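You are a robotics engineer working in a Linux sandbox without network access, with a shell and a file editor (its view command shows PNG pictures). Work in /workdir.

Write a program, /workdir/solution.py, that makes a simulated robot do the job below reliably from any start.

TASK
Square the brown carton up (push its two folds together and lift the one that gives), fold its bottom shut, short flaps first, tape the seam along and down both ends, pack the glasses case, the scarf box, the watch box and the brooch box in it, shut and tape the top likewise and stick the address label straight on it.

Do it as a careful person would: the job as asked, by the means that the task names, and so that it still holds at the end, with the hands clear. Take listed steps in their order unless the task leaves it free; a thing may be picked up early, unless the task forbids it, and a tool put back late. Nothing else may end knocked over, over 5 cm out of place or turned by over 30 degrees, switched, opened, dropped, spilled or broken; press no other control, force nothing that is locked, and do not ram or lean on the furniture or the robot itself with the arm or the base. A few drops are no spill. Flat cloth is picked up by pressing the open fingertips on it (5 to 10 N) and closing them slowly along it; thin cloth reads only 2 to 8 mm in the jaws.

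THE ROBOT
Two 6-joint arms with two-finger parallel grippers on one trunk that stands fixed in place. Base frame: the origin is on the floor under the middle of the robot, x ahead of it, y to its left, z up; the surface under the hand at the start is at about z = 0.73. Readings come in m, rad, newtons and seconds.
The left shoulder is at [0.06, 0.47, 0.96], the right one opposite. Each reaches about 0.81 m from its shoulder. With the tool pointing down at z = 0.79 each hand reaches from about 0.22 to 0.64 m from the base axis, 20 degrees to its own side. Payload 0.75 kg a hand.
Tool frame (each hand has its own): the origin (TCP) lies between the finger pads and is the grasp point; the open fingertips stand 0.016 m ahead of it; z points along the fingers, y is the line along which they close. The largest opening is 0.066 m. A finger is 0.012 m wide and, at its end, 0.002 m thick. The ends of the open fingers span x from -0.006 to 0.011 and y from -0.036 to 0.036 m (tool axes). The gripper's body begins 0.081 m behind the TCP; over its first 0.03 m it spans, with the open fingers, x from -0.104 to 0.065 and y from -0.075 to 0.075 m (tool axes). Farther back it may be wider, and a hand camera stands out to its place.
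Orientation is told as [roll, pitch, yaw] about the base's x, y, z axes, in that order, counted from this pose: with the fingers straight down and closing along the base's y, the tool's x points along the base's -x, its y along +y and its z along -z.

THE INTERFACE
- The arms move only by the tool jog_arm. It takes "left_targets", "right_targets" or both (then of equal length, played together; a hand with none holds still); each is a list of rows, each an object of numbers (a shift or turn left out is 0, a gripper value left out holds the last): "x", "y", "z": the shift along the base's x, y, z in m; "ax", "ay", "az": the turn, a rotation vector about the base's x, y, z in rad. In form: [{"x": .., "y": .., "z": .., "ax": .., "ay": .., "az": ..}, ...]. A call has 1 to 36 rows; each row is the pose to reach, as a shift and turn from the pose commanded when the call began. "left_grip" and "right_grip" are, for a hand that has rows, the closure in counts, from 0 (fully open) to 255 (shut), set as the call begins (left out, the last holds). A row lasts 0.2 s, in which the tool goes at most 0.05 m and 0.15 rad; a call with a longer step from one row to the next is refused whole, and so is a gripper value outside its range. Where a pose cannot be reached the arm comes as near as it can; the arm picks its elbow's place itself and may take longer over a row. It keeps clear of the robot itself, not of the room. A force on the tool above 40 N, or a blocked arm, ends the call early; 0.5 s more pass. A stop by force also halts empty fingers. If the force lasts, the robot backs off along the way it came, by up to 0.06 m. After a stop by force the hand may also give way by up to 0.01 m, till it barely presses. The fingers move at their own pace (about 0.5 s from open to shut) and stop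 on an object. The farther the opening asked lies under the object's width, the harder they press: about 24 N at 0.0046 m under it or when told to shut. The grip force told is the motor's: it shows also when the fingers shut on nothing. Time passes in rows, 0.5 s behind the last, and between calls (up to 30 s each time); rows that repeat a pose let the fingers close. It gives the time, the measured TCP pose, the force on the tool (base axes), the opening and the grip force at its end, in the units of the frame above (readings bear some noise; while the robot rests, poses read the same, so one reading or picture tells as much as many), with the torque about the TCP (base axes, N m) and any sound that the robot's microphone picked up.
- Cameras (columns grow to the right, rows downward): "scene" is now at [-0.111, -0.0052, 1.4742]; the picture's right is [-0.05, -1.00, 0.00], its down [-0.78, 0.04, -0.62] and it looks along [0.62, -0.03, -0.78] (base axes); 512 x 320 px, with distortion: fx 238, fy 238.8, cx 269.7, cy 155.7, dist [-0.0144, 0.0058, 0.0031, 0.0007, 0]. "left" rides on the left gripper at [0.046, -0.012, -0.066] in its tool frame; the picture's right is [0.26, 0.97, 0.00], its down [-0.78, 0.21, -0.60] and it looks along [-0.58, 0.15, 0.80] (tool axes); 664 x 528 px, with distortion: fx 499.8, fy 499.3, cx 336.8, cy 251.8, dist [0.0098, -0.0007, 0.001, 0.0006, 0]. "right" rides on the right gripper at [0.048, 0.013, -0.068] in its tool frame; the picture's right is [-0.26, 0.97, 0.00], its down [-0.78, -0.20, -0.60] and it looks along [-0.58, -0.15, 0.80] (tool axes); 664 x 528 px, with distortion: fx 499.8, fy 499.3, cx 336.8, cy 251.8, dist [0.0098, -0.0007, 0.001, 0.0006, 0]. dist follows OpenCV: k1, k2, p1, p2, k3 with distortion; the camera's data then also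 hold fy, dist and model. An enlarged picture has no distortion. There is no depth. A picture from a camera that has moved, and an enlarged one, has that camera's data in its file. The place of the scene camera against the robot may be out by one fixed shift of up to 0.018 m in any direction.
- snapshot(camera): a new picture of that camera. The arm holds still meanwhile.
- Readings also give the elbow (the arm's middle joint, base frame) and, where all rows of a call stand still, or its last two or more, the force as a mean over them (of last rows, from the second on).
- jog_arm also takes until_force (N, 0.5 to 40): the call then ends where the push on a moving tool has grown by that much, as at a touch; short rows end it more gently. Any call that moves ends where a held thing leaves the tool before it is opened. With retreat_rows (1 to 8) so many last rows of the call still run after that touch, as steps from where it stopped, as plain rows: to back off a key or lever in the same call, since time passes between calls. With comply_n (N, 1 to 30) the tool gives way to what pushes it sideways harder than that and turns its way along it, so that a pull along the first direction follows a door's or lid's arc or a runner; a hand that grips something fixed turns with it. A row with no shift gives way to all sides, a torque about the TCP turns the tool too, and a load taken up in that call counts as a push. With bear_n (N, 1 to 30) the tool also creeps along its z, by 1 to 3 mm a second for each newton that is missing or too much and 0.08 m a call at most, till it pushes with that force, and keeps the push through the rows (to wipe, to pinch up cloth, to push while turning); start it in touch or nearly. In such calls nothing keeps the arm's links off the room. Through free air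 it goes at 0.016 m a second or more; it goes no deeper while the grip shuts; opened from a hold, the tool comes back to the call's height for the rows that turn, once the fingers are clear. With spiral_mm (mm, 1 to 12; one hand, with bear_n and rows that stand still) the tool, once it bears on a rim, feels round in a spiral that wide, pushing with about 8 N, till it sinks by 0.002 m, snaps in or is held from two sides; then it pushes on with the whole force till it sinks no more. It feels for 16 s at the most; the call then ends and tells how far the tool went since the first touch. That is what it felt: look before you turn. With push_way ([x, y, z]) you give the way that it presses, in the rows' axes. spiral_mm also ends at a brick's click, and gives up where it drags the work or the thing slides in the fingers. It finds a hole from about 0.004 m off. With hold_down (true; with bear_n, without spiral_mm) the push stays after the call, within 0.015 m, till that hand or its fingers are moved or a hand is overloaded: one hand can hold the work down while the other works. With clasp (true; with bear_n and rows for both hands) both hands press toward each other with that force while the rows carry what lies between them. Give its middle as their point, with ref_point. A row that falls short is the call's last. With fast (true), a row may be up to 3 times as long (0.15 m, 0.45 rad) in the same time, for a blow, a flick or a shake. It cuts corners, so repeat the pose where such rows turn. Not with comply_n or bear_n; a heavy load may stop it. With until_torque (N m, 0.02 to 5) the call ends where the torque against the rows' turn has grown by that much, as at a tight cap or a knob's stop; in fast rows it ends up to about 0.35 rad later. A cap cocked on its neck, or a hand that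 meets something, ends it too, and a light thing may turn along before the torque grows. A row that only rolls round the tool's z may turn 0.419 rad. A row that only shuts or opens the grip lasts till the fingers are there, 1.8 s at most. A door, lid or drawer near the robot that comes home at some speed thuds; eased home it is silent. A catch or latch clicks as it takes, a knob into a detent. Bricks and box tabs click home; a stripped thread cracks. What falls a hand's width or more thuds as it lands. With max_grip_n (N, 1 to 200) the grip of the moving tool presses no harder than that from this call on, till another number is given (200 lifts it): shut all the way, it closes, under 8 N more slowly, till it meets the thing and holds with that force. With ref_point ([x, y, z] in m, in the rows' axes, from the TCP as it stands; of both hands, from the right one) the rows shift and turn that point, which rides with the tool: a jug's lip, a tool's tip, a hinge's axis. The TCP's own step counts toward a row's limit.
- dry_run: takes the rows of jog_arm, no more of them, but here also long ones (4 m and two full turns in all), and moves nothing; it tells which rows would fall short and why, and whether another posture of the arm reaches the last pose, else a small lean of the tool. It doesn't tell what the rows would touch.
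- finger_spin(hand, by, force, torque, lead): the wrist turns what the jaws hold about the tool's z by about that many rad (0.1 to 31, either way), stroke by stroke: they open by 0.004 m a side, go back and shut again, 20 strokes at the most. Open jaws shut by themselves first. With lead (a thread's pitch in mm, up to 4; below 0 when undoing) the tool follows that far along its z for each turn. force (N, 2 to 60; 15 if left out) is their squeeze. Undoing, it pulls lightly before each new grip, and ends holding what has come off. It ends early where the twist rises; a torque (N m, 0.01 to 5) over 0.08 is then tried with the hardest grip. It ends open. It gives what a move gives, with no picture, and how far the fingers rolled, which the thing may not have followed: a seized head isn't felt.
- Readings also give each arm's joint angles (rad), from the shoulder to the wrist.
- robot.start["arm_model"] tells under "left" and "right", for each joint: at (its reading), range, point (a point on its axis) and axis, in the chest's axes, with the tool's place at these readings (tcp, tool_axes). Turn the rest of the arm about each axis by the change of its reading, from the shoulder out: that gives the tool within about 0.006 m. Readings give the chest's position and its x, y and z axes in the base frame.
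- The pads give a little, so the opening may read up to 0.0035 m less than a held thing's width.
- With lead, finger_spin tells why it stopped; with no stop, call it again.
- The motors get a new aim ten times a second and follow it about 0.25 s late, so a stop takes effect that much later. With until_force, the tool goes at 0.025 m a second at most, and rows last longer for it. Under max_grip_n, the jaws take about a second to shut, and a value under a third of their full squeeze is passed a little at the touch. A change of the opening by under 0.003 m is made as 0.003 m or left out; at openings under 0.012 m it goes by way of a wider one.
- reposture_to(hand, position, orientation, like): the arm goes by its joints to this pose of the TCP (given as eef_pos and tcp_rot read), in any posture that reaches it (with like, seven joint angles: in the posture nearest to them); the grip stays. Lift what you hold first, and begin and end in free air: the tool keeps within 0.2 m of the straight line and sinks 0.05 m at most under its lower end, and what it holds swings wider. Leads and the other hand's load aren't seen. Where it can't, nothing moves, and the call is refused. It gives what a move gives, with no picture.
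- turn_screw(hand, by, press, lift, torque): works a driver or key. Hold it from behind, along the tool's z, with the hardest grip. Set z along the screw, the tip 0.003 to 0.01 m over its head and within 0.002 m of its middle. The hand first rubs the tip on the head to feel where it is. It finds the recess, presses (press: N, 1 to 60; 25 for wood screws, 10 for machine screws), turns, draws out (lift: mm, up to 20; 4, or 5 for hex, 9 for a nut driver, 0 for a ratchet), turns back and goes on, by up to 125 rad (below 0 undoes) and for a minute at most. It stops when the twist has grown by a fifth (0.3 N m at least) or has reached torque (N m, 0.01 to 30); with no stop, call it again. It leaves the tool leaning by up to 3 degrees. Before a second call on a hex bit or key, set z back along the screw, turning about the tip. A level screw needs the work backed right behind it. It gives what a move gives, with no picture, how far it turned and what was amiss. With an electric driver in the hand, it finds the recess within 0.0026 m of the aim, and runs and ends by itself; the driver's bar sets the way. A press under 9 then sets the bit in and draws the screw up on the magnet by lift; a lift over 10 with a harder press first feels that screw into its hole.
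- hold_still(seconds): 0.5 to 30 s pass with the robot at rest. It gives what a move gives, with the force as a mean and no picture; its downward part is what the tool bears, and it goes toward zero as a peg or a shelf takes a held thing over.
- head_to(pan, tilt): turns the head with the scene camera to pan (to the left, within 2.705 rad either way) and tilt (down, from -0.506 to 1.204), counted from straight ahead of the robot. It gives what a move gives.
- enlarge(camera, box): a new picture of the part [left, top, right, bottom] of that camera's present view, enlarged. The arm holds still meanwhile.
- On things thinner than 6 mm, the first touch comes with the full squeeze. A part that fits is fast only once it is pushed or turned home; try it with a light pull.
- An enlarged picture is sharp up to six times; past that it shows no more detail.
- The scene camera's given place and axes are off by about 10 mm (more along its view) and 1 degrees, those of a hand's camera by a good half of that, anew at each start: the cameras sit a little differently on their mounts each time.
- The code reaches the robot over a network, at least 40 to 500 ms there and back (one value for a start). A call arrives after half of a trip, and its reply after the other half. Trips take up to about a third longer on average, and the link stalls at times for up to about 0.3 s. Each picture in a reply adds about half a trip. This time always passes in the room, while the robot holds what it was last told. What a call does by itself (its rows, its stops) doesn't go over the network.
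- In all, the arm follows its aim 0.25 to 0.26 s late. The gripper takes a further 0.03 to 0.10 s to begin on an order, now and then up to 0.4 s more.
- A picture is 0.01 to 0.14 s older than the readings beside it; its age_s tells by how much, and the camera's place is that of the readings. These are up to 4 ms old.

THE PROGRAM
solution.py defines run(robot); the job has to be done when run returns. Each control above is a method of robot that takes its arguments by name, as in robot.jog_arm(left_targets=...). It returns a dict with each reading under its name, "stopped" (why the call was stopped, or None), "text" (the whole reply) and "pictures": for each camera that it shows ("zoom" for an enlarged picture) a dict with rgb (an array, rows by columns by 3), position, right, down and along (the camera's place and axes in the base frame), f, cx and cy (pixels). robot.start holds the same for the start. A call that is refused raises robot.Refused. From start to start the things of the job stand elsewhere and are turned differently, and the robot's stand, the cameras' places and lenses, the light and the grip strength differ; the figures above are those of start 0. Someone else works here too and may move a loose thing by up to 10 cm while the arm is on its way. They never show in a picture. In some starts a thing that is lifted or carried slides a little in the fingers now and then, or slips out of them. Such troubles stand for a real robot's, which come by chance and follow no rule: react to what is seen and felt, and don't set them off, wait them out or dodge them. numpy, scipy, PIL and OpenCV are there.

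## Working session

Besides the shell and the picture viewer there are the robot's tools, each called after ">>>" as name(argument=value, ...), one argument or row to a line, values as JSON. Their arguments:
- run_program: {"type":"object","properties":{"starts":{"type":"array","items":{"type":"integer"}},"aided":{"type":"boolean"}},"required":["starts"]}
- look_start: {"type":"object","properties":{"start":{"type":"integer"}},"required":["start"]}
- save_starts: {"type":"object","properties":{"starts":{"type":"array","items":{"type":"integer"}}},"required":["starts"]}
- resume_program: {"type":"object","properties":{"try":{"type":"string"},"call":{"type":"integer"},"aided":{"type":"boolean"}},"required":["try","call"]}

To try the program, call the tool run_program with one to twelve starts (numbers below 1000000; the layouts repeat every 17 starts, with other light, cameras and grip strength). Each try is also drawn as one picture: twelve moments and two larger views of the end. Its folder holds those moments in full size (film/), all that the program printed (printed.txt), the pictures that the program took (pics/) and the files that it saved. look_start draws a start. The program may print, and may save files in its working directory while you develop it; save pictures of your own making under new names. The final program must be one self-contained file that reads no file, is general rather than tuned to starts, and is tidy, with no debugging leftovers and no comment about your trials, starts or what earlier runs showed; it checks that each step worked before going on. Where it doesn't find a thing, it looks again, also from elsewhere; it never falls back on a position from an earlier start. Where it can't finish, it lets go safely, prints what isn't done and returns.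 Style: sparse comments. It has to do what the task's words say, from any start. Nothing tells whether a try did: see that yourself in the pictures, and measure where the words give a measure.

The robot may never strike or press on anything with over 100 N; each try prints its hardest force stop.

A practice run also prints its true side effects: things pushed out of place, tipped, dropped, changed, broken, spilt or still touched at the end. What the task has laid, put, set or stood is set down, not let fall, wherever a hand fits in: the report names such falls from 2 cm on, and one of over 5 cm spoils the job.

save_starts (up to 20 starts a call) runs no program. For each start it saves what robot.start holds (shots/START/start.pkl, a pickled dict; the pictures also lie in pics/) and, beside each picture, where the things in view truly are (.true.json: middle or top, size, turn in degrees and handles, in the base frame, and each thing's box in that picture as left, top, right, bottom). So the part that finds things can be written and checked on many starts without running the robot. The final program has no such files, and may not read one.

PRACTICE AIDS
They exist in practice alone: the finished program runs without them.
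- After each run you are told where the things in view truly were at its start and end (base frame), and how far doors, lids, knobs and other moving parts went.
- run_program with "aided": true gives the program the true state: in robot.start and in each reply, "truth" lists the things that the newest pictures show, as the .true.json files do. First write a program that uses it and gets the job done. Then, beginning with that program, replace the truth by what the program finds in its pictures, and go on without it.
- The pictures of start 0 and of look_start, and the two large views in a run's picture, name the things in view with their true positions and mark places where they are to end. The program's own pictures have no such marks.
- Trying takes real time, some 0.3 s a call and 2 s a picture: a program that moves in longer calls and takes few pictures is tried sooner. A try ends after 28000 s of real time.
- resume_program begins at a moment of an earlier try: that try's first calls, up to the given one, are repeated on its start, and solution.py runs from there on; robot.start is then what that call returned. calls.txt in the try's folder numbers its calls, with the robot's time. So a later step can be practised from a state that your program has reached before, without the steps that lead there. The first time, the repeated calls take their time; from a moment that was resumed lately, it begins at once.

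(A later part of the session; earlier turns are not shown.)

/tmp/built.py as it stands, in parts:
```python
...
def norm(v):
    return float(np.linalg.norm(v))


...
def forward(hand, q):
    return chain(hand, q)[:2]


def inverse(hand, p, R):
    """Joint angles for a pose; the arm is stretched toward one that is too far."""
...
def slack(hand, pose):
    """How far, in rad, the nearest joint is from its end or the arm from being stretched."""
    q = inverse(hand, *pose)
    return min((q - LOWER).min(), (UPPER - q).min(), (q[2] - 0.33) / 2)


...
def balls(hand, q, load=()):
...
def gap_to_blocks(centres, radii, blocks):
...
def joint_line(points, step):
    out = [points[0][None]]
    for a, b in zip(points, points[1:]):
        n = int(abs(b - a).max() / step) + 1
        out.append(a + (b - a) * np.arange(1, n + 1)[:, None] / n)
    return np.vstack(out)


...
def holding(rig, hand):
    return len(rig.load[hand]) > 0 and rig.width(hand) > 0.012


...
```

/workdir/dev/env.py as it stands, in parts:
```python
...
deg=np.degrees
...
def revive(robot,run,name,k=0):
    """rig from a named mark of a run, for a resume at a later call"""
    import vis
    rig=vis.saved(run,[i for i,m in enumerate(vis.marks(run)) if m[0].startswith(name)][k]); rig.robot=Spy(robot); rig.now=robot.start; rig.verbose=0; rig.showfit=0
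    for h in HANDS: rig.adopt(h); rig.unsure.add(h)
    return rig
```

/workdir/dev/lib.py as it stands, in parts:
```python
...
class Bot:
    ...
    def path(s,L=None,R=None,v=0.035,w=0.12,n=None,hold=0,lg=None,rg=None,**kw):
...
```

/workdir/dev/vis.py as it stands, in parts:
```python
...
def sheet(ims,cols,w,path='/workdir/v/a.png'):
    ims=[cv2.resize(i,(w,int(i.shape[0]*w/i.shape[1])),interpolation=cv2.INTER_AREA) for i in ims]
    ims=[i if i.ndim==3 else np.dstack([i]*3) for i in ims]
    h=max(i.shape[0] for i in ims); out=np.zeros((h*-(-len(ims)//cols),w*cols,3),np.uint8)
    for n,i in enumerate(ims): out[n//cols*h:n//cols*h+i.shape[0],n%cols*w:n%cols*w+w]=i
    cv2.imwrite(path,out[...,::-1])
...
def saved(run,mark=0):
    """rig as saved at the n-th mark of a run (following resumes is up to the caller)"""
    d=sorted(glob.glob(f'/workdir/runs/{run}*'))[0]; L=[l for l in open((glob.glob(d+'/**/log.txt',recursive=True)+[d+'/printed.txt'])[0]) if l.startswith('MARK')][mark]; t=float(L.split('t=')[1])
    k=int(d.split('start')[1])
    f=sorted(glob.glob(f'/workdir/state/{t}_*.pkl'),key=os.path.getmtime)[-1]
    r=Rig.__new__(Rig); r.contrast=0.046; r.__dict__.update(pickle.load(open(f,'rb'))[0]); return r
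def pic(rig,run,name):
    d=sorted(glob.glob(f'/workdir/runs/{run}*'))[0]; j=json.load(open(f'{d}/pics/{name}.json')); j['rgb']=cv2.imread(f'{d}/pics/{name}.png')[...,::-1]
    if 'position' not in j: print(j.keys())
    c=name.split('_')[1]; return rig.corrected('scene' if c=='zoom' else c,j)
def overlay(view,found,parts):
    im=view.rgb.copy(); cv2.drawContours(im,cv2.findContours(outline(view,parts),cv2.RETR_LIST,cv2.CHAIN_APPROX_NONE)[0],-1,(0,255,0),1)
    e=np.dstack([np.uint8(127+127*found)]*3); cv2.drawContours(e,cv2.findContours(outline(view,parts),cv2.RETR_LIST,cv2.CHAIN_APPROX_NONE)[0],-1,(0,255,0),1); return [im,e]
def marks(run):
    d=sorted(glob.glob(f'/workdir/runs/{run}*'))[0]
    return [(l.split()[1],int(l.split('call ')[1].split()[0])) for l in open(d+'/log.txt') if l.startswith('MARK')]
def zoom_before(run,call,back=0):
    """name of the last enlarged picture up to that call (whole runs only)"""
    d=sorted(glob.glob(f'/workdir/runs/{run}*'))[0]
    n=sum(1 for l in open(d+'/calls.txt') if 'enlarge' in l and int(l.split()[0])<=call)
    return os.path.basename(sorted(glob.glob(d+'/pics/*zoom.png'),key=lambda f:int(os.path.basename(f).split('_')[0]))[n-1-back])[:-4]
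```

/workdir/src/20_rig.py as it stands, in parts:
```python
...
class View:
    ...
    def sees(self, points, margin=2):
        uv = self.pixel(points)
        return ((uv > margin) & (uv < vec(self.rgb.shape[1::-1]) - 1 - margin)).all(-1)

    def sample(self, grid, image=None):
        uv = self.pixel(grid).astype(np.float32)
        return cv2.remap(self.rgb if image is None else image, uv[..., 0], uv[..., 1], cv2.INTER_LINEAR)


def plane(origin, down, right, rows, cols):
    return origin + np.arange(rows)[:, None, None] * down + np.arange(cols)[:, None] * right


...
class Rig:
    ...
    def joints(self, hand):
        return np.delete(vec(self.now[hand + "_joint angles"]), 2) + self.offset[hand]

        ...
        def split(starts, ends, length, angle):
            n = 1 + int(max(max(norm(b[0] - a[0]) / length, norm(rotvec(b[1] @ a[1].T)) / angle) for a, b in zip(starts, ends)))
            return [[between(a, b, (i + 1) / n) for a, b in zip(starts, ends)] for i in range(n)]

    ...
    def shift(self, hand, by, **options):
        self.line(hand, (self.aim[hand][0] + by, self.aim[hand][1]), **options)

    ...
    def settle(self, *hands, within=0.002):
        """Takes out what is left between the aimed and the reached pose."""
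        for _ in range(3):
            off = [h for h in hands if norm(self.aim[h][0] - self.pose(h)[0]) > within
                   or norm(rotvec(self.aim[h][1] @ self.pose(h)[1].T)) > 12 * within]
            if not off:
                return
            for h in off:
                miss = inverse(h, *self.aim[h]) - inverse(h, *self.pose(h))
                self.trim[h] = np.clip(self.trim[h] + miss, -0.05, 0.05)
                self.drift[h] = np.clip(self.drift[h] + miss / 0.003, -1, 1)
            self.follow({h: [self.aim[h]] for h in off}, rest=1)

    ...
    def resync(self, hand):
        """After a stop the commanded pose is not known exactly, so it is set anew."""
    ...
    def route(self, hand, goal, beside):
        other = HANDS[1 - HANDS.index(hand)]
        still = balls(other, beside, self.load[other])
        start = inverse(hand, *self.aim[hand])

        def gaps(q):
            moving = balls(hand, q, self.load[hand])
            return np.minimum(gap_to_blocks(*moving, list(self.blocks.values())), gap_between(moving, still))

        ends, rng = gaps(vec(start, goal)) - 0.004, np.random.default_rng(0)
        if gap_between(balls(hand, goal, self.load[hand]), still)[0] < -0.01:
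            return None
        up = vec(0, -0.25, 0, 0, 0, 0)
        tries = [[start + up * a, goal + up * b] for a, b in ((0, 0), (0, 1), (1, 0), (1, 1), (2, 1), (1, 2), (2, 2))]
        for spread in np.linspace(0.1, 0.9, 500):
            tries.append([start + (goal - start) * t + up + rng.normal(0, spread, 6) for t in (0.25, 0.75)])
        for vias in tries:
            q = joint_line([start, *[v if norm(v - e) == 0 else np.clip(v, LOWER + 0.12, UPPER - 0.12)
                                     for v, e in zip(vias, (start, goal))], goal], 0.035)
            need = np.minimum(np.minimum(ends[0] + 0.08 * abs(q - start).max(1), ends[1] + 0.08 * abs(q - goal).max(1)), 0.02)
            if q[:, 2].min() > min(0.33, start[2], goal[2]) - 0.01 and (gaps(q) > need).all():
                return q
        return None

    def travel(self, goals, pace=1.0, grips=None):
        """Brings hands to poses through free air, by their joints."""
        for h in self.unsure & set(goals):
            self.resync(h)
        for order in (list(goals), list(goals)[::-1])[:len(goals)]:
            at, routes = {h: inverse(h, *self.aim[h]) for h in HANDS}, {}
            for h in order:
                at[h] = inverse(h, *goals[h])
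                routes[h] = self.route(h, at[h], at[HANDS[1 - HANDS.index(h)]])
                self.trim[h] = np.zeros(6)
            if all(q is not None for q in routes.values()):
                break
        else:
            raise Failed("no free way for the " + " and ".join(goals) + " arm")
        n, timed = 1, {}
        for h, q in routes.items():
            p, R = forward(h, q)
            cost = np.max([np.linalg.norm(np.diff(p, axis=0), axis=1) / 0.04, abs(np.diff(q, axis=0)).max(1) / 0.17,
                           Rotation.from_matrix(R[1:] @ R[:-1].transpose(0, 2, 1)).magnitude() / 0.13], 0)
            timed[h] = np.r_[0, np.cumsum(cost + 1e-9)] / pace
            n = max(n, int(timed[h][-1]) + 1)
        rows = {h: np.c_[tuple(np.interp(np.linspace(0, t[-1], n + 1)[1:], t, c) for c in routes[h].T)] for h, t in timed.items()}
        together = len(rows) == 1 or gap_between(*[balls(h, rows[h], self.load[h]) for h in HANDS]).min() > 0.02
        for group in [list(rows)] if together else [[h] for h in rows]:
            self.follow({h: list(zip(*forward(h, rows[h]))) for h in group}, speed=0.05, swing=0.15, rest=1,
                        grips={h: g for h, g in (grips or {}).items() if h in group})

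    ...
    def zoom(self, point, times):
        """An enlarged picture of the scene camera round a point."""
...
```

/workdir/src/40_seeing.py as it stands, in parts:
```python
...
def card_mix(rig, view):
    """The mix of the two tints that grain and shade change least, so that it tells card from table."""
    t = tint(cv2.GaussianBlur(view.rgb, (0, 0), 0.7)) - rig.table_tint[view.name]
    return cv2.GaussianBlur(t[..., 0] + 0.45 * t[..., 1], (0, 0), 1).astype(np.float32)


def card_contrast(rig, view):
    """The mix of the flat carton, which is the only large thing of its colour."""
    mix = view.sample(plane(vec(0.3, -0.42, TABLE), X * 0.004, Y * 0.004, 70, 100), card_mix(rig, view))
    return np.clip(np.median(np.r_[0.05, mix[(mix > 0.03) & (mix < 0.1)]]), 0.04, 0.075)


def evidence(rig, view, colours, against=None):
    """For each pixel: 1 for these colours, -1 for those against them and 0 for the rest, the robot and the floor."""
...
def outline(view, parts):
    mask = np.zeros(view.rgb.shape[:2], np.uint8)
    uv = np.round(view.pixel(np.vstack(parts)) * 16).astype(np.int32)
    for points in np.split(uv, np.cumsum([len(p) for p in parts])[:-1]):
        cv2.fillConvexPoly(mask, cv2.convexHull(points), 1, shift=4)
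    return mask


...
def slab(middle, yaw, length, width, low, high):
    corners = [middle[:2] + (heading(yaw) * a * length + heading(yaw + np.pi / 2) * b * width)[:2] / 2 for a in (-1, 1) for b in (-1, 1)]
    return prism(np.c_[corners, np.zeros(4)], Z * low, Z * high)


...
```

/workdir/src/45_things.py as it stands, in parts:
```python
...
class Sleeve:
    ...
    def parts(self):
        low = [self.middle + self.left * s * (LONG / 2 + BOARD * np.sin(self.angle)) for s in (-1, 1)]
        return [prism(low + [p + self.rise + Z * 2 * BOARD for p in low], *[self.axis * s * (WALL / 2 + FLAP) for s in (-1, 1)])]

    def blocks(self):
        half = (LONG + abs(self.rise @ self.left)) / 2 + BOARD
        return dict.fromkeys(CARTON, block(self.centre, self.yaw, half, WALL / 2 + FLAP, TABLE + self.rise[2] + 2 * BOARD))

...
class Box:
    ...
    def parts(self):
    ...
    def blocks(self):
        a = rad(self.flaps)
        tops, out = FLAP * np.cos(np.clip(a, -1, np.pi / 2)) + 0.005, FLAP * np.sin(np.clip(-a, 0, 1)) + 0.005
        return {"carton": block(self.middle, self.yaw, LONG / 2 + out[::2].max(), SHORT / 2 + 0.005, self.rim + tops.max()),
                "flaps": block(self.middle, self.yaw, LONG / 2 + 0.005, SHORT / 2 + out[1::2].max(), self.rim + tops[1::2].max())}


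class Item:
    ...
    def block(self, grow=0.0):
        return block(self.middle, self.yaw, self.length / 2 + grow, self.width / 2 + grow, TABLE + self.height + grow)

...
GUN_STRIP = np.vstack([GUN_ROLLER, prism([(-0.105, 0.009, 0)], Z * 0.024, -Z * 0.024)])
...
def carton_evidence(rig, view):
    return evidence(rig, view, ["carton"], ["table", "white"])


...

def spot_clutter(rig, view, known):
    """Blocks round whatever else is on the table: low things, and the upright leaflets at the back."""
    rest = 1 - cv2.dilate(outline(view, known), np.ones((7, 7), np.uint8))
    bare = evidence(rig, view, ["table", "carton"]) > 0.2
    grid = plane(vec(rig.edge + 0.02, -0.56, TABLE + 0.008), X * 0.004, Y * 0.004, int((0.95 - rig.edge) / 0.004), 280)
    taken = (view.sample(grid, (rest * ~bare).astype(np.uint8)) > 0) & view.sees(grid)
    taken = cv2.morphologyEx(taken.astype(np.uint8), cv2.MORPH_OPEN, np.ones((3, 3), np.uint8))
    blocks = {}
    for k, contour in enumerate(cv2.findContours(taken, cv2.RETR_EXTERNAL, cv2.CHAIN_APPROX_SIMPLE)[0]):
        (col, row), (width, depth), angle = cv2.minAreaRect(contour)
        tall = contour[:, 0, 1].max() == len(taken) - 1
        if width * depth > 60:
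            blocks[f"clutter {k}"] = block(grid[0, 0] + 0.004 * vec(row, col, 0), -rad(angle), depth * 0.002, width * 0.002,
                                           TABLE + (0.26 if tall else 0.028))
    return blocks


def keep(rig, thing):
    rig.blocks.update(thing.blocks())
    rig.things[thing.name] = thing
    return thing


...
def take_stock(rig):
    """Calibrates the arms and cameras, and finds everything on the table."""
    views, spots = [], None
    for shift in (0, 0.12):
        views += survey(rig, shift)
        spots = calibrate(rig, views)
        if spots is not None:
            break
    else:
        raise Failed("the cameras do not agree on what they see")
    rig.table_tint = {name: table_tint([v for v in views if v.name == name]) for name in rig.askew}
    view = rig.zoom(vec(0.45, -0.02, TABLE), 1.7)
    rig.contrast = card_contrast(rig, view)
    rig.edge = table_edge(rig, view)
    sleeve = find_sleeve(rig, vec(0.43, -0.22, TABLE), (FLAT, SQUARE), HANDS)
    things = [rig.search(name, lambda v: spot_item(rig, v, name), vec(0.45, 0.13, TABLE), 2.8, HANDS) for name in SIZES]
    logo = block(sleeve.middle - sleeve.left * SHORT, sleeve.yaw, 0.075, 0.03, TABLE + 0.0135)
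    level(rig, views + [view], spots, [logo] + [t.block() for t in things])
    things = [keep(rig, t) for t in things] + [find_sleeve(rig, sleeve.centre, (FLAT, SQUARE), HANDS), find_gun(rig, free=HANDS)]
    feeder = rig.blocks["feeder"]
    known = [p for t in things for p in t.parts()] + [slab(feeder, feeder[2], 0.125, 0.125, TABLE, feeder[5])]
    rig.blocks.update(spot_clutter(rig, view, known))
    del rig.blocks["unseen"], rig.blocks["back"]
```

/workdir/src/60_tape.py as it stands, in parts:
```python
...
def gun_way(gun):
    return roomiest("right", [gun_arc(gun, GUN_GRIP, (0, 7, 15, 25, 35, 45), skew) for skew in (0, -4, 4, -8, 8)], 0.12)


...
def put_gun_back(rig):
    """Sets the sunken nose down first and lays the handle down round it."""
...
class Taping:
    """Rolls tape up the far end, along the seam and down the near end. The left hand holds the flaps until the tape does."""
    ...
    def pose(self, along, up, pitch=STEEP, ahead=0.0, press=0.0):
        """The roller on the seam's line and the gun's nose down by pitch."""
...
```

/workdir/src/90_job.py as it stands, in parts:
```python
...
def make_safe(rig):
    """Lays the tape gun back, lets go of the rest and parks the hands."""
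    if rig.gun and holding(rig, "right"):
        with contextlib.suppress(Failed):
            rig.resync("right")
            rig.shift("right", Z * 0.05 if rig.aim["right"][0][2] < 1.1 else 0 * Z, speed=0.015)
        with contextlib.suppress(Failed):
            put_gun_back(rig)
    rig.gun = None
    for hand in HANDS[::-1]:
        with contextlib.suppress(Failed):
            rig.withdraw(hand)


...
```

```bash
cd /workdir && sed -n '160,180p' runs/113_start44/calls.txt | tr '\n' ';'; cat > dev/t49.py <<'E'
from vis import *
run='113_start44'; m=marks(run); print(m); r=saved(run,len(m)-1)
g=r.home; print(g.middle,deg(g.yaw),[round(slack('right',p),3) for p in gun_way(g)]); print(r.aim['right'][0],inverse('right',*r.aim['right']))
tp=Taping(r,True); goal=inverse('right',*tp.pose(0.12,0.09)); print(goal)
q=r.route('right',goal,inverse('left',*r.aim['left'])); print(q[::4]); 
ims=[pic(r,run,zoom_before(run,c)).rgb for c in (150,167,171,205,210)]
sheet(ims,3,520)
E
python dev/t49.py
```

```text
160 309.6 s jog_arm;161 310.9 s jog_arm;162 312.6 s jog_arm;163 317.1 s jog_arm;164 321.1 s jog_arm;165 323.2 s jog_arm;166 324.4 s jog_arm;167 324.6 s enlarge;168 326.4 s hold_still;169 335.0 s jog_arm;170 340.9 s jog_arm;171 341.2 s enlarge;172 342.3 s reposture_to;173 343.3 s jog_arm;174 344.5 s reposture_to;175 346.1 s jog_arm;176 347.0 s jog_arm;177 348.2 s reposture_to;178 353.4 s jog_arm;179 354.4 s reposture_to;180 355.9 s jog_arm;[('0:find_the_things', 47), ('1:square_the_carton_up', 77), ('2:stand_it_on_its_top', 95), ("3:fold_the_bottom's_short_flaps", 121), ('4:turn_it_for_taping', 135), ('gun', 168)]
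[ 0.446 -0.517  0.759] 14.464417537637635 [np.float64(0.202), np.float64(0.198), np.float64(0.19), np.float64(0.174), np.float64(0.155), np.float64(0.133), np.float64(0.133)]
[ 0.489 -0.514  0.927] [-0.102  0.311  1.6   -0.     1.231  2.787]
[ 0.442  0.109  1.187  0.344  1.004 -0.757]
[[-0.102  0.311  1.6   -0.     1.231  2.787]
 [-0.05   0.217  1.621 -0.005  1.336  2.651]
 [ 0.001  0.122  1.642 -0.011  1.441  2.515]
 [ 0.053  0.028  1.663 -0.016  1.546  2.379]
 [ 0.105 -0.066  1.684 -0.022  1.65   2.243]
 [ 0.157 -0.16   1.704 -0.027  1.755  2.107]
 [ 0.209 -0.255  1.725 -0.033  1.86   1.971]
 [ 0.246 -0.291  1.643 -0.012  1.838  1.834]
 [ 0.278 -0.309  1.526  0.017  1.774  1.697]
 [ 0.311 -0.326  1.41   0.046  1.709  1.559]
 [ 0.343 -0.344  1.293  0.075  1.644  1.422]
 [ 0.375 -0.361  1.176  0.105  1.58   1.285]
 [ 0.408 -0.379  1.06   0.134  1.515  1.148]
 [ 0.44  -0.396  0.943  0.163  1.451  1.011]
 [ 0.473 -0.414  0.826  0.192  1.386  0.873]
 [ 0.505 -0.431  0.71   0.221  1.322  0.736]
 [ 0.537 -0.448  0.593  0.25   1.257  0.599]
 [ 0.57  -0.466  0.476  0.28   1.193  0.462]
 [ 0.589 -0.461  0.414  0.303  1.14   0.324]
 [ 0.57  -0.387  0.513  0.308  1.122  0.184]
 [ 0.551 -0.314  0.613  0.314  1.105  0.045]
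 [ 0.532 -0.24   0.713  0.319  1.087 -0.095]
 [ 0.513 -0.167  0.813  0.324  1.069 -0.234]
 [ 0.494 -0.093  0.912  0.33   1.052 -0.374]
 [ 0.475 -0.02   1.012  0.335  1.034 -0.513]
 [ 0.456  0.054  1.112  0.34   1.017 -0.653]]
```

```bash
cd /workdir && cat > dev/step.py <<'E'
from env import *
import env
def run(robot):
    rig=revive(robot,'113_start44','gun')
    print(rig.joints('right'),rig.pose('right')[0],robot.start['right_joint angles'],rig.offset['right'])
    way=gun_way(rig.home)[::-1]; goal=inverse('right',*way[0]); start=inverse('right',*rig.aim['right']); print(start,goal,holding(rig,'right'))
    q=rig.route('right',goal,inverse('left',*rig.aim['left'])); print(None if q is None else q[::8])
    for q in (start,goal):
        m=balls('right',q,rig.load['right']); print({k:round(float(gap_to_blocks(*m,[b])[0]),3) for k,b in rig.blocks.items() if gap_to_blocks(*m,[b])[0]<0.05})
E
```

```text
(no output)
```

>>> resume_program(
  try="113_start44",
  call=173,
  aided=true,
)

```text
start 44: the program ran to its end; ended at 343 s after 0 calls; force stops 0; side effects: carton back bottom is still touched; carton front bottom is still touched; tape gun is still touched; picture: runs/114_start44/film.png
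truly, at the start (base frame, m): brown carton middle [0.474, -0.123, 0.732], turned -88.0 degrees; glasses case middle [0.405, 0.118, 0.748], turned -89.0 degrees; brown carton inside top [0.43, -0.125, 0.818], turned -88.0 degrees; scarf box middle [0.506, 0.125, 0.745], turned -87.0 degrees; watch box middle [0.312, 0.147, 0.75], turned -97.0 degrees; brooch box middle [0.47, 0.269, 0.744], turned 126.0 degrees; address label middle [0.632, 0.178, 0.805], turned -73.0 degrees; phone bridge middle [0.517, 0.345, 0.747], turned -90.0 degrees; brown carton left bottom flap middle [0.383, -0.091, 0.739], turned to 0.0 degrees (shut 90.0, open 0.0); brown carton front bottom flap middle [0.381, -0.126, 0.732], turned to 0.0 degrees (shut 90.0, open 0.0); light bar middle [0.517, 0.409, 0.752], turned 0.0 degrees; label feeder middle [0.657, 0.186, 0.767], turned -73.0 degrees; brown carton left wall middle [0.473, -0.088, 0.739], turned to 2.0 degrees (shut 90.0, open 0.0); brown carton back bottom flap middle [0.386, -0.296, 0.742], turned to 0.0 degrees (shut 90.0, open 0.0); light bar middle [0.517, 0.461, 0.752], turned 0.0 degrees; bar rest middle [0.517, 0.45, 0.736], turned -90.0 degrees
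truly, at the end (base frame, m): brown carton middle [0.38, -0.252, 0.866], turned -23.0 degrees; glasses case middle [0.405, 0.118, 0.748], turned -89.0 degrees; brown carton inside top [0.413, -0.172, 0.911], turned -23.0 degrees; scarf box middle [0.506, 0.125, 0.745], turned -87.0 degrees; watch box middle [0.312, 0.147, 0.75], turned -97.0 degrees; brooch box middle [0.47, 0.269, 0.744], turned 126.0 degrees; address label middle [0.632, 0.178, 0.805], turned -73.0 degrees; brown carton left bottom flap middle [0.338, -0.139, 0.913], turned to 90.1 degrees (shut 90.0, open 0.0); brown carton back bottom flap middle [0.425, -0.129, 0.917], turned to 90.3 degrees (shut 90.0, open 0.0); brown carton front bottom flap middle [0.396, -0.212, 0.917], turned to 90.3 degrees (shut 90.0, open 0.0); red tape gun middle [0.207, -0.315, 1.552], turned 78.0 degrees; brown carton left wall middle [0.298, -0.124, 0.866], turned to 91.6 degrees (shut 90.0, open 0.0); brown carton left top flap middle [0.298, -0.124, 0.776], turned to 0.0 degrees (shut 90.0, open 0.0); leaflet middle [0.761, -0.148, 0.863], turned -80.0 degrees
truly, parts that move: brown carton left bottom flap turns from 90 (shut) to 0 (open) degrees: 0 at the start, 0 to 147.8 on the way, 90.1 at the end; brown carton front bottom flap turns from 90 (shut) to 0 (open) degrees: 0 at the start, -1.6 to 90.3 on the way, 90.3 at the end; brown carton left wall turns from 90 (shut) to 0 (open) degrees: 2 at the start, 2 to 135 on the way, 91.6 at the end; brown carton back bottom flap turns from 90 (shut) to 0 (open) degrees: 0 at the start, -1.8 to 90.3 on the way, 90.3 at the end; brown carton left top flap turns from 90 (shut) to 0 (open) degrees: 0 at the start, 0 to 0 on the way, 0 at the end; brown carton front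 top flap turns from 90 (shut) to 0 (open) degrees: 0 at the start, -0.4 to 4.6 on the way, 2.3 at the end; brown carton back wall turns from 90 (shut) to 0 (open) degrees: 178 at the start, 45 to 178 on the way, 88.4 at the end; brown carton back top flap turns from 90 (shut) to 0 (open) degrees: 0 at the start, -1.8 to 2.4 on the way, 0.6 at the end
```

```bash
cd /workdir && cat runs/114_start44/log.txt | cut -c1-250
```

```text
[ 0.407 -0.336  0.502  0.481  1.136  0.12 ] [ 0.191 -0.322  1.614] [0.415, -0.339, 0.0, 0.506, 0.473, 1.096, 0.014] [-0.008  0.003 -0.004  0.008  0.04   0.106]
[ 0.407 -0.346  0.521  0.483  1.127  0.115] [-0.102  0.311  1.6    0.     1.231  2.787] True
[[ 0.407 -0.346  0.521  0.483  1.127  0.115]
 [ 0.291 -0.449  0.583  0.291  1.21   0.392]
 [ 0.175 -0.552  0.645  0.098  1.293  0.669]
 [ 0.155 -0.483  0.792  0.028  1.34   0.947]
 [ 0.148 -0.388  0.95  -0.024  1.381  1.225]
 [ 0.141 -0.293  1.109 -0.077  1.422  1.503]
 [ 0.133 -0.199  1.267 -0.129  1.464  1.781]
 [ 0.126 -0.104  1.426 -0.182  1.505  2.059]
 [ 0.119 -0.01   1.585 -0.234  1.546  2.337]
 [-0.01   0.182  1.602 -0.1    1.364  2.614]]
{}
{'roll': 0.029, "roll's sides": 0.032, 'nose': 0.001, 'clutter 3': 0.031, 'clutter 4': -0.06}
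```

```bash
cd /workdir && cat > dev/t49.py <<'E'
from vis import *
ims=[]
for run in ('113_start44','110_start24','113_start41','113_start46','113_start43','113_start38'):
    r=saved(run,0); d=glob.glob(f'/workdir/runs/{run}')[0]; zs=sorted(glob.glob(d+'/pics/*zoom.png'),key=lambda f:int(os.path.basename(f).split('_')[0]))
    v=pic(r,run,os.path.basename(zs[2])[:-4])
    im=v.sample(plane(vec(1.0,0.6,TABLE),-X*.0025,-Y*.0025,340,560)).copy()
    for k,b in r.blocks.items():
        if 'clutter' in k or k in('nose','roll','handle'):
            c=slab(b,b[2],2*b[3],2*b[4],0,0)[:4]; uv=np.c_[(0.6-c[:,1]),(1-c[:,0])]/.0025
            cv2.polylines(im,[cv2.convexHull(uv.astype(np.int32))],True,(255,0,0) if b[5]>0.9 else (0,255,0),1)
    ims.append(im)
sheet(ims,3,560)
E
python dev/t49.py
```

```text
(no output)
```

View /workdir/v/a.png

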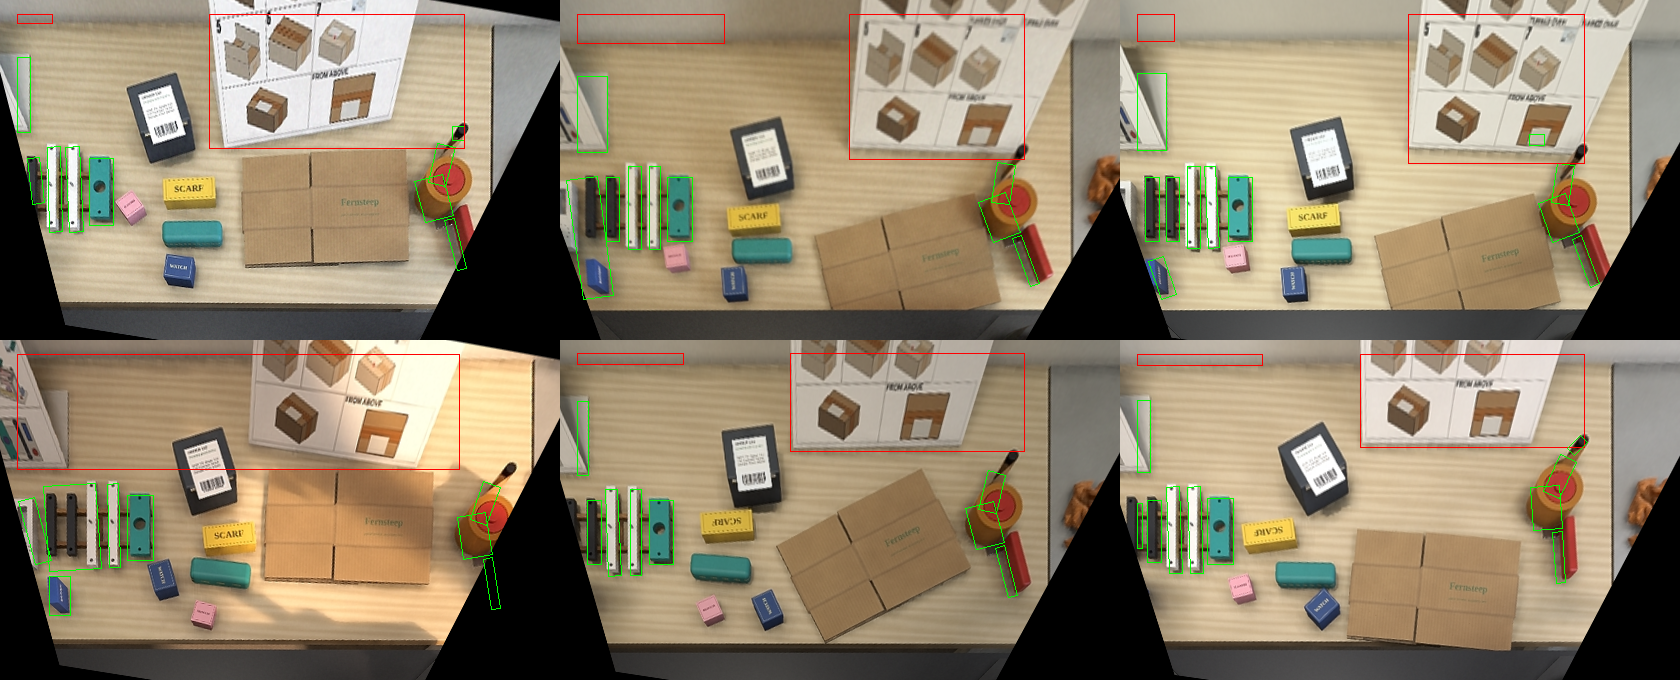

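```bash
cd /workdir && python - <<'E'
p='src/45_things.py'; s=open(p).read()
a=s.index('def spot_clutter'); b=s.index('def keep(')
s=s[:a]+'''def spot_clutter(rig, view, known):
    """Blocks round whatever else is on the table. What reaches the back in the picture is upright, and stands on its near edge."""
    rest = 1 - cv2.dilate(outline(view, known), np.ones((7, 7), np.uint8))
    bare = evidence(rig, view, ["table", "carton"]) > 0.2
    grid = plane(vec(rig.edge + 0.02, -0.56, TABLE + 0.008), X * 0.004, Y * 0.004, 145, 280)
    taken = (view.sample(grid, (rest * ~bare).astype(np.uint8)) > 0) & view.sees(grid)
    taken = cv2.morphologyEx(taken.astype(np.uint8), cv2.MORPH_OPEN, np.ones((3, 3), np.uint8))
    blocks = {}
    for k, contour in enumerate(cv2.findContours(taken, cv2.RETR_EXTERNAL, cv2.CHAIN_APPROX_NONE)[0]):
        rows = contour[:, 0, 1]
        tall = rows.max() == len(taken) - 1
        if tall:
            foot = contour[rows < rows.min() + 22]
            contour = np.vstack([foot, foot + np.int32((0, 30))])
        (col, row), (width, depth), angle = cv2.minAreaRect(contour)
        if width * depth > 60:
            blocks[f"clutter {k}"] = block(grid[0, 0] + 0.004 * vec(row, col, 0), -rad(angle), depth * 0.002, width * 0.002,
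                                           TABLE + (0.26 if tall else 0.028))
    return blocks


'''+s[b:]
s=s.replace('''    del rig.blocks["unseen"], rig.blocks["back"]''','''    rig.blocks["back"] = block((rig.edge + 1.68, 0), 0, 1, 3, 2)
    del rig.blocks["unseen"]''')
open(p,'w').write(s)
E
cat > dev/t49.py <<'E'
from vis import *
ims=[]
for run in ('113_start44','110_start24','113_start41','113_start46','113_start43','113_start38','110_start25','110_start27','113_start36'):
    r=saved(run,0); d=glob.glob(f'/workdir/runs/{run}')[0]; zs=sorted(glob.glob(d+'/pics/*zoom.png'),key=lambda f:int(os.path.basename(f).split('_')[0]))
    v=pic(r,run,os.path.basename(zs[2])[:-4]); r.contrast=card_contrast(r,v)
    feeder=r.blocks['feeder']; known=[p for t in r.things.values() for p in t.parts()]+[slab(feeder, feeder[2], 0.125, 0.125, TABLE, feeder[5])]
    im=v.sample(plane(vec(1.0,0.6,TABLE),-X*.0025,-Y*.0025,340,560)).copy()
    for k,b in spot_clutter(r,v,known).items():
            c=slab(b,b[2],2*b[3],2*b[4],0,0)[:4]; uv=np.c_[(0.6-c[:,1]),(1-c[:,0])]/.0025
            cv2.polylines(im,[cv2.convexHull(uv.astype(np.int32))],True,(255,0,0) if b[5]>0.9 else (0,255,0),1)
    ims.append(im); print(run,r.edge)
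sheet(ims,3,500)
E
python dev/t49.py
```

```text
113_start44 0.244
110_start24 0.22799999999999998
113_start41 0.22799999999999998
113_start46 0.252
113_start43 0.242
113_start38 0.248
110_start25 0.29400000000000004
110_start27 0.244
113_start36 0.308
```

View /workdir/v/a.png

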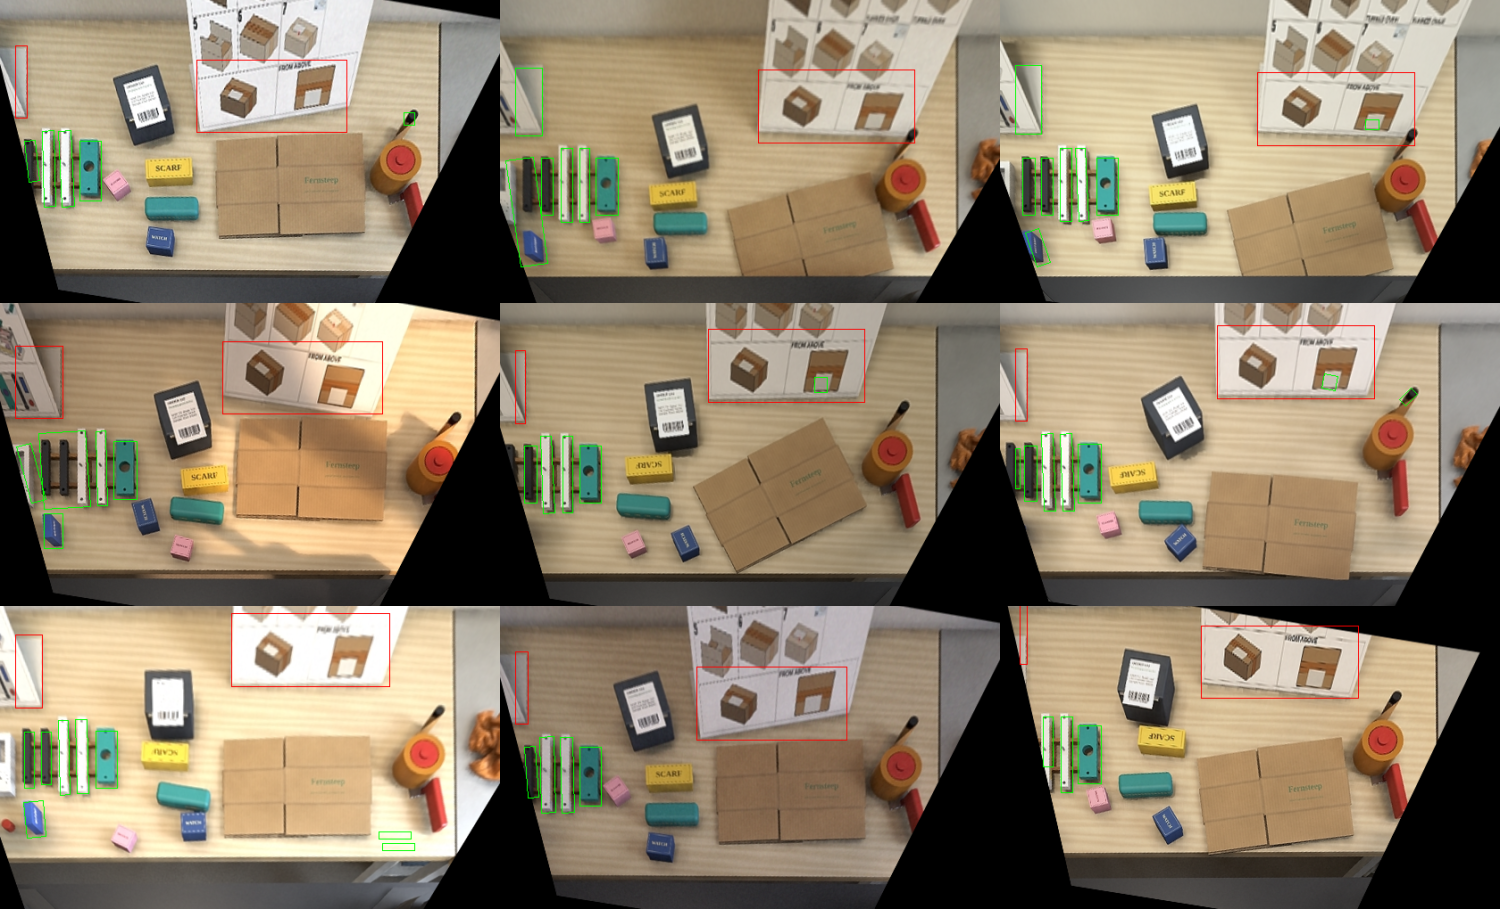

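```bash
cd /workdir && python - <<'E'
p='src/45_things.py'; s=open(p).read()
s=s.replace('''    known = [p for t in things for p in t.parts()] + [slab(feeder, feeder[2], 0.125, 0.125, TABLE, feeder[5])]
''','''    known = [p for t in things for p in t.parts()] + things[-1].parts(GUN_STRIP) + [slab(feeder, feeder[2], 0.125, 0.125, TABLE, feeder[5])]
''')
open(p,'w').write(s)
p='src/20_rig.py'; s=open(p).read()
a=s.index("        up = vec(0, -0.25, 0, 0, 0, 0)\n"); b=s.index("    def travel(")
s=s[:a]+'''        up, least = vec(0, -0.25, 0, 0, 0, 0), np.maximum(LOWER + 0.12, (-3, -3, 0.65, -3, -3, -3))
        lifts = [[end + up * n for end, n in zip((start, goal), ns)] for ns in ((0, 0), (0, 1), (1, 0), (1, 1), (2, 1), (1, 2), (2, 2))]
        detours = [[np.clip(start + (goal - start) * t + up + rng.normal(0, spread, 6), least, UPPER - 0.12) for t in (0.25, 0.75)]
                   for spread in np.linspace(0.1, 0.9, 700)]
        detours.sort(key=lambda vias: np.linalg.norm(np.diff([start, *vias, goal], axis=0) * (2, 2, 2, 1, 1, 0.5), axis=1).sum())
        for vias in lifts + detours:
            q = joint_line([start, *vias, goal], 0.035)
            need = np.minimum(np.minimum(ends[0] + 0.08 * abs(q - start).max(1), ends[1] + 0.08 * abs(q - goal).max(1)), 0.02)
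            heights = forward(hand, q)[0][:, 2]
            if heights.max() < max(1.45, heights[0] + 0.05) and q[:, 1].min() > LOWER[1] and (gaps(q) > need).all():
                return q
        return None

'''+s[b:]
s=s.replace('''    def travel(self, goals, pace=1.0, grips=None):
        """Brings hands to poses through free air, by their joints."""
''','''    def travel(self, goals, pace=1.0, grips=None):
        """Brings hands to poses through free air, by their joints. An arm that falls short gets a new route."""
        try:
            self.take_routes(goals, pace, grips)
        except Failed as trouble:
            if "out of reach" not in str(trouble):
                raise
            self.take_routes(goals, pace, grips)

    def take_routes(self, goals, pace, grips):
''')
open(p,'w').write(s)
p='src/90_job.py'; s=open(p).read()
a=s.index("    if rig.gun and holding(rig, \"right\"):"); b=s.index("    rig.gun = None\n")
s=s[:a]+'''    for _ in range(3):
        if rig.gun and holding(rig, "right"):
            with contextlib.suppress(Failed):
                rig.resync("right")
                rig.shift("right", Z * (0.05 if rig.aim["right"][0][2] < 1.15 else -0.05), speed=0.015)
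            with contextlib.suppress(Failed):
                put_gun_back(rig)
'''+s[b:]
open(p,'w').write(s)
E
sed -n '/MARK 10/,$p' runs/113_start46/log.txt | cut -c1-200 | head -30; cat > dev/t49.py <<'E'
from vis import *
run='113_start46'; m=marks(run); i=[j for j,x in enumerate(m) if x[0]=='gun'][1]; r=saved(run,i); ims=[]
import re
calls=[int(x) for x in re.findall(r'\[(\d+)\] miss carton',open(f'/workdir/runs/{run}/log.txt').read())]; print(calls)
for c in [m[i][1]]+[c for c in calls if c>m[i][1]][:3]:
    v=pic(r,run,zoom_before(run,c)); ims+=overlay(v,carton_evidence(r,v),r.things['carton'].parts())
sheet(ims,4,420)
E
python dev/t49.py
```

```text
MARK 10:fold_the_top's_short_flaps cpu 1 call 572 t=1043.1
wedged: c=[ 0.413 -0.151  0.782] long=[ 0.9  -0.43 -0.  ] up=[0. 0. 1.] wall 90 B 90 90 90 90 T 103 101 ? -48
   crease 0 2.4   crease 15 1.5   crease 30 1.5   crease 44 1.5   crease 44 1.5left half: c=[ 0.414 -0.155  0.782] long=[ 0.89 -0.46  0.  ] up=[0. 0. 1.] wall 90 B 90 90 90 90 T 87 91 ? 40
left flat: c=[ 0.413 -0.157  0.782] long=[ 0.88 -0.47  0.  ] up=[-0. -0.  1.] wall 90 B 90 ? 90 90 T 90 90 -49 90
   tips [[44.  6.]]
   crease 0 1.5   crease 15 1.5   crease 30 1.5   crease 44 1.5   crease 44 1.5folded: c=[ 0.422 -0.155  0.782] long=[ 0.88 -0.48  0.  ] up=[-0. -0.  1.] wall 90 B 90 ? 90 90 T 90 90 88 90
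   tips [[ 46.   6.]
 [-39.   4.]]
held: c=[ 0.422 -0.156  0.782] long=[ 0.88 -0.48  0.  ] up=[-0.  0.  1.] wall 90 B 90 ? 90 90 T 90 90 90 90
   gap 0.98
MARK gun call 624 t=1130.5
   r 3.4/3.5   hold 1.1 -1.8 match 0.90 0.51   arrived w20.7 n [129  10  91] rock 3.4 TRUE [126   9  92] err [-2  0 -1] axis [ 7 -1] box [ 422 -156]
   r 3.5/3.7   pre w20.7 n [154   2 -58] rock 3.5 TRUE [148   5 -57] err [-0 -0 -2] axis [ 5 -0] box [ 422 -156]
   [634]>> heard: rip
   r 5.4/3.6   give 7.4   r 5.7/3.6   give 1.5   [638] miss carton #1 [0.762 0.517]
   [639] miss carton #2 [0.755 0.5  ]
Trouble: the carton is not seen as it should be
['<lambda>:50', 'seal:28', 'tape_seam:353', 'strip:302', 'far_end:252', 'bear_on_line:242', 'look:187', 'find_box:293', 'find_carton:285', '_s:115', 'search:311']
trouble: c=[ 0.421 -0.156  0.782] long=[ 0.87 -0.49  0.  ] up=[-0.  0.  1.] wall 90 B ? ? 90 90 T 90 90 90 90
   [643]>> heard: snap
   cells [-1.  -1.  -1.  -0.5 -0.4 -0.5 -1.  -1.  -1.  -1. ]
   crease 0 1.5   crease 15 1.5   crease 30 1.5   crease 44 1.5   crease 44 1.5folded: c=[ 0.422 -0.156  0.782] long=[ 0.87 -0.48  0.  ] up=[-0.  0.  1.] wall 90 B 90 ? 90 90 T 90 90 90 90
   tips [[ 47.   6.]
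 [-35.   1.]]
held: c=[ 0.422 -0.156  0.782] long=[ 0.87 -0.49  0.  ] up=[-0.  0.  1.] wall 90 B 90 ? 90 90 T 90 90 90 90
   gap 0.98
MARK gun call 692 t=1264.7
   r 1.0/3.6   hold -0.1 1.3 match 0.87 0.47   arrived w19.2 n [123   3  92] rock 1.0 TRUE [116  -2  95] err [ 3 -1 -2] axis [-0 -1] box [ 422 -156]
   r 1.0/3.7   pre w19.2 n [154   3 -58] rock 1.0 TRUE [147  -0 -55] err [ 4 -1 -2] axis [-1  0] box [ 422 -156]
   [702]>> heard: rip
[213, 228, 286, 638, 639, 708, 709, 777, 778]
```

View /workdir/v/a.png

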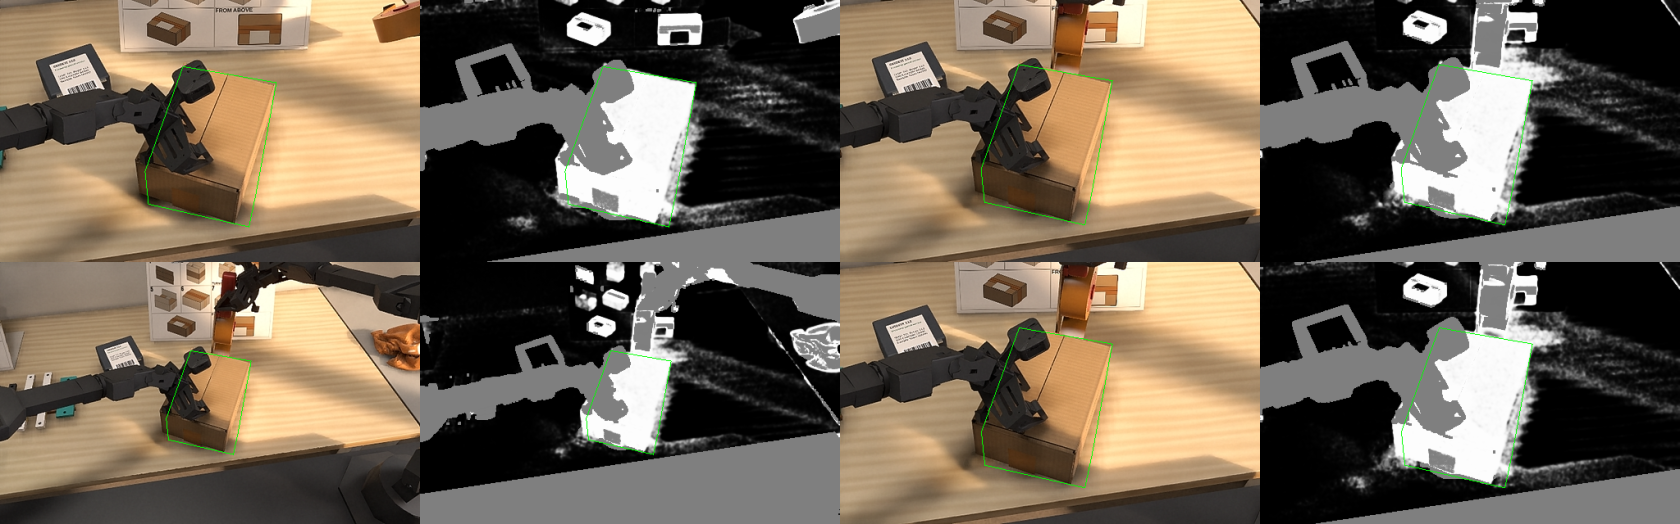

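```bash
cd /workdir && cat > dev/t49.py <<'E'
from vis import *
ims=[]
for run,c in (('113_start46',624),('113_start46',638),('113_start46',179),('113_start46',286),('110_start30',None),('113_start41',597)):
    m=marks(run); 
    if c is None: c=[x[1] for x in m if x[0]=='gun'][1]
    i=max(j for j,x in enumerate(m) if x[1]<=c); r=saved(run,i)
    v=pic(r,run,zoom_before(run,c)); mx=card_mix(r,v); print(r.contrast)
    L=np.log(cv2.GaussianBlur(v.rgb.astype(np.float32),(0,0),1)+6)
    g=np.sqrt((cv2.Sobel(L,cv2.CV_32F,1,0)**2+cv2.Sobel(L,cv2.CV_32F,0,1)**2).sum(2))/8
    ims+=[cv2.applyColorMap(np.uint8(np.clip((mx+0.02)/0.15,0,1)*255),cv2.COLORMAP_JET)[...,::-1].copy(),np.uint8(np.clip(g/0.08,0,1)*255)]
sheet(ims,4,420)
E
python dev/t49.py
```

```text
0.057852052
0.057852052
0.057852052
0.057852052
0.046
0.04
```

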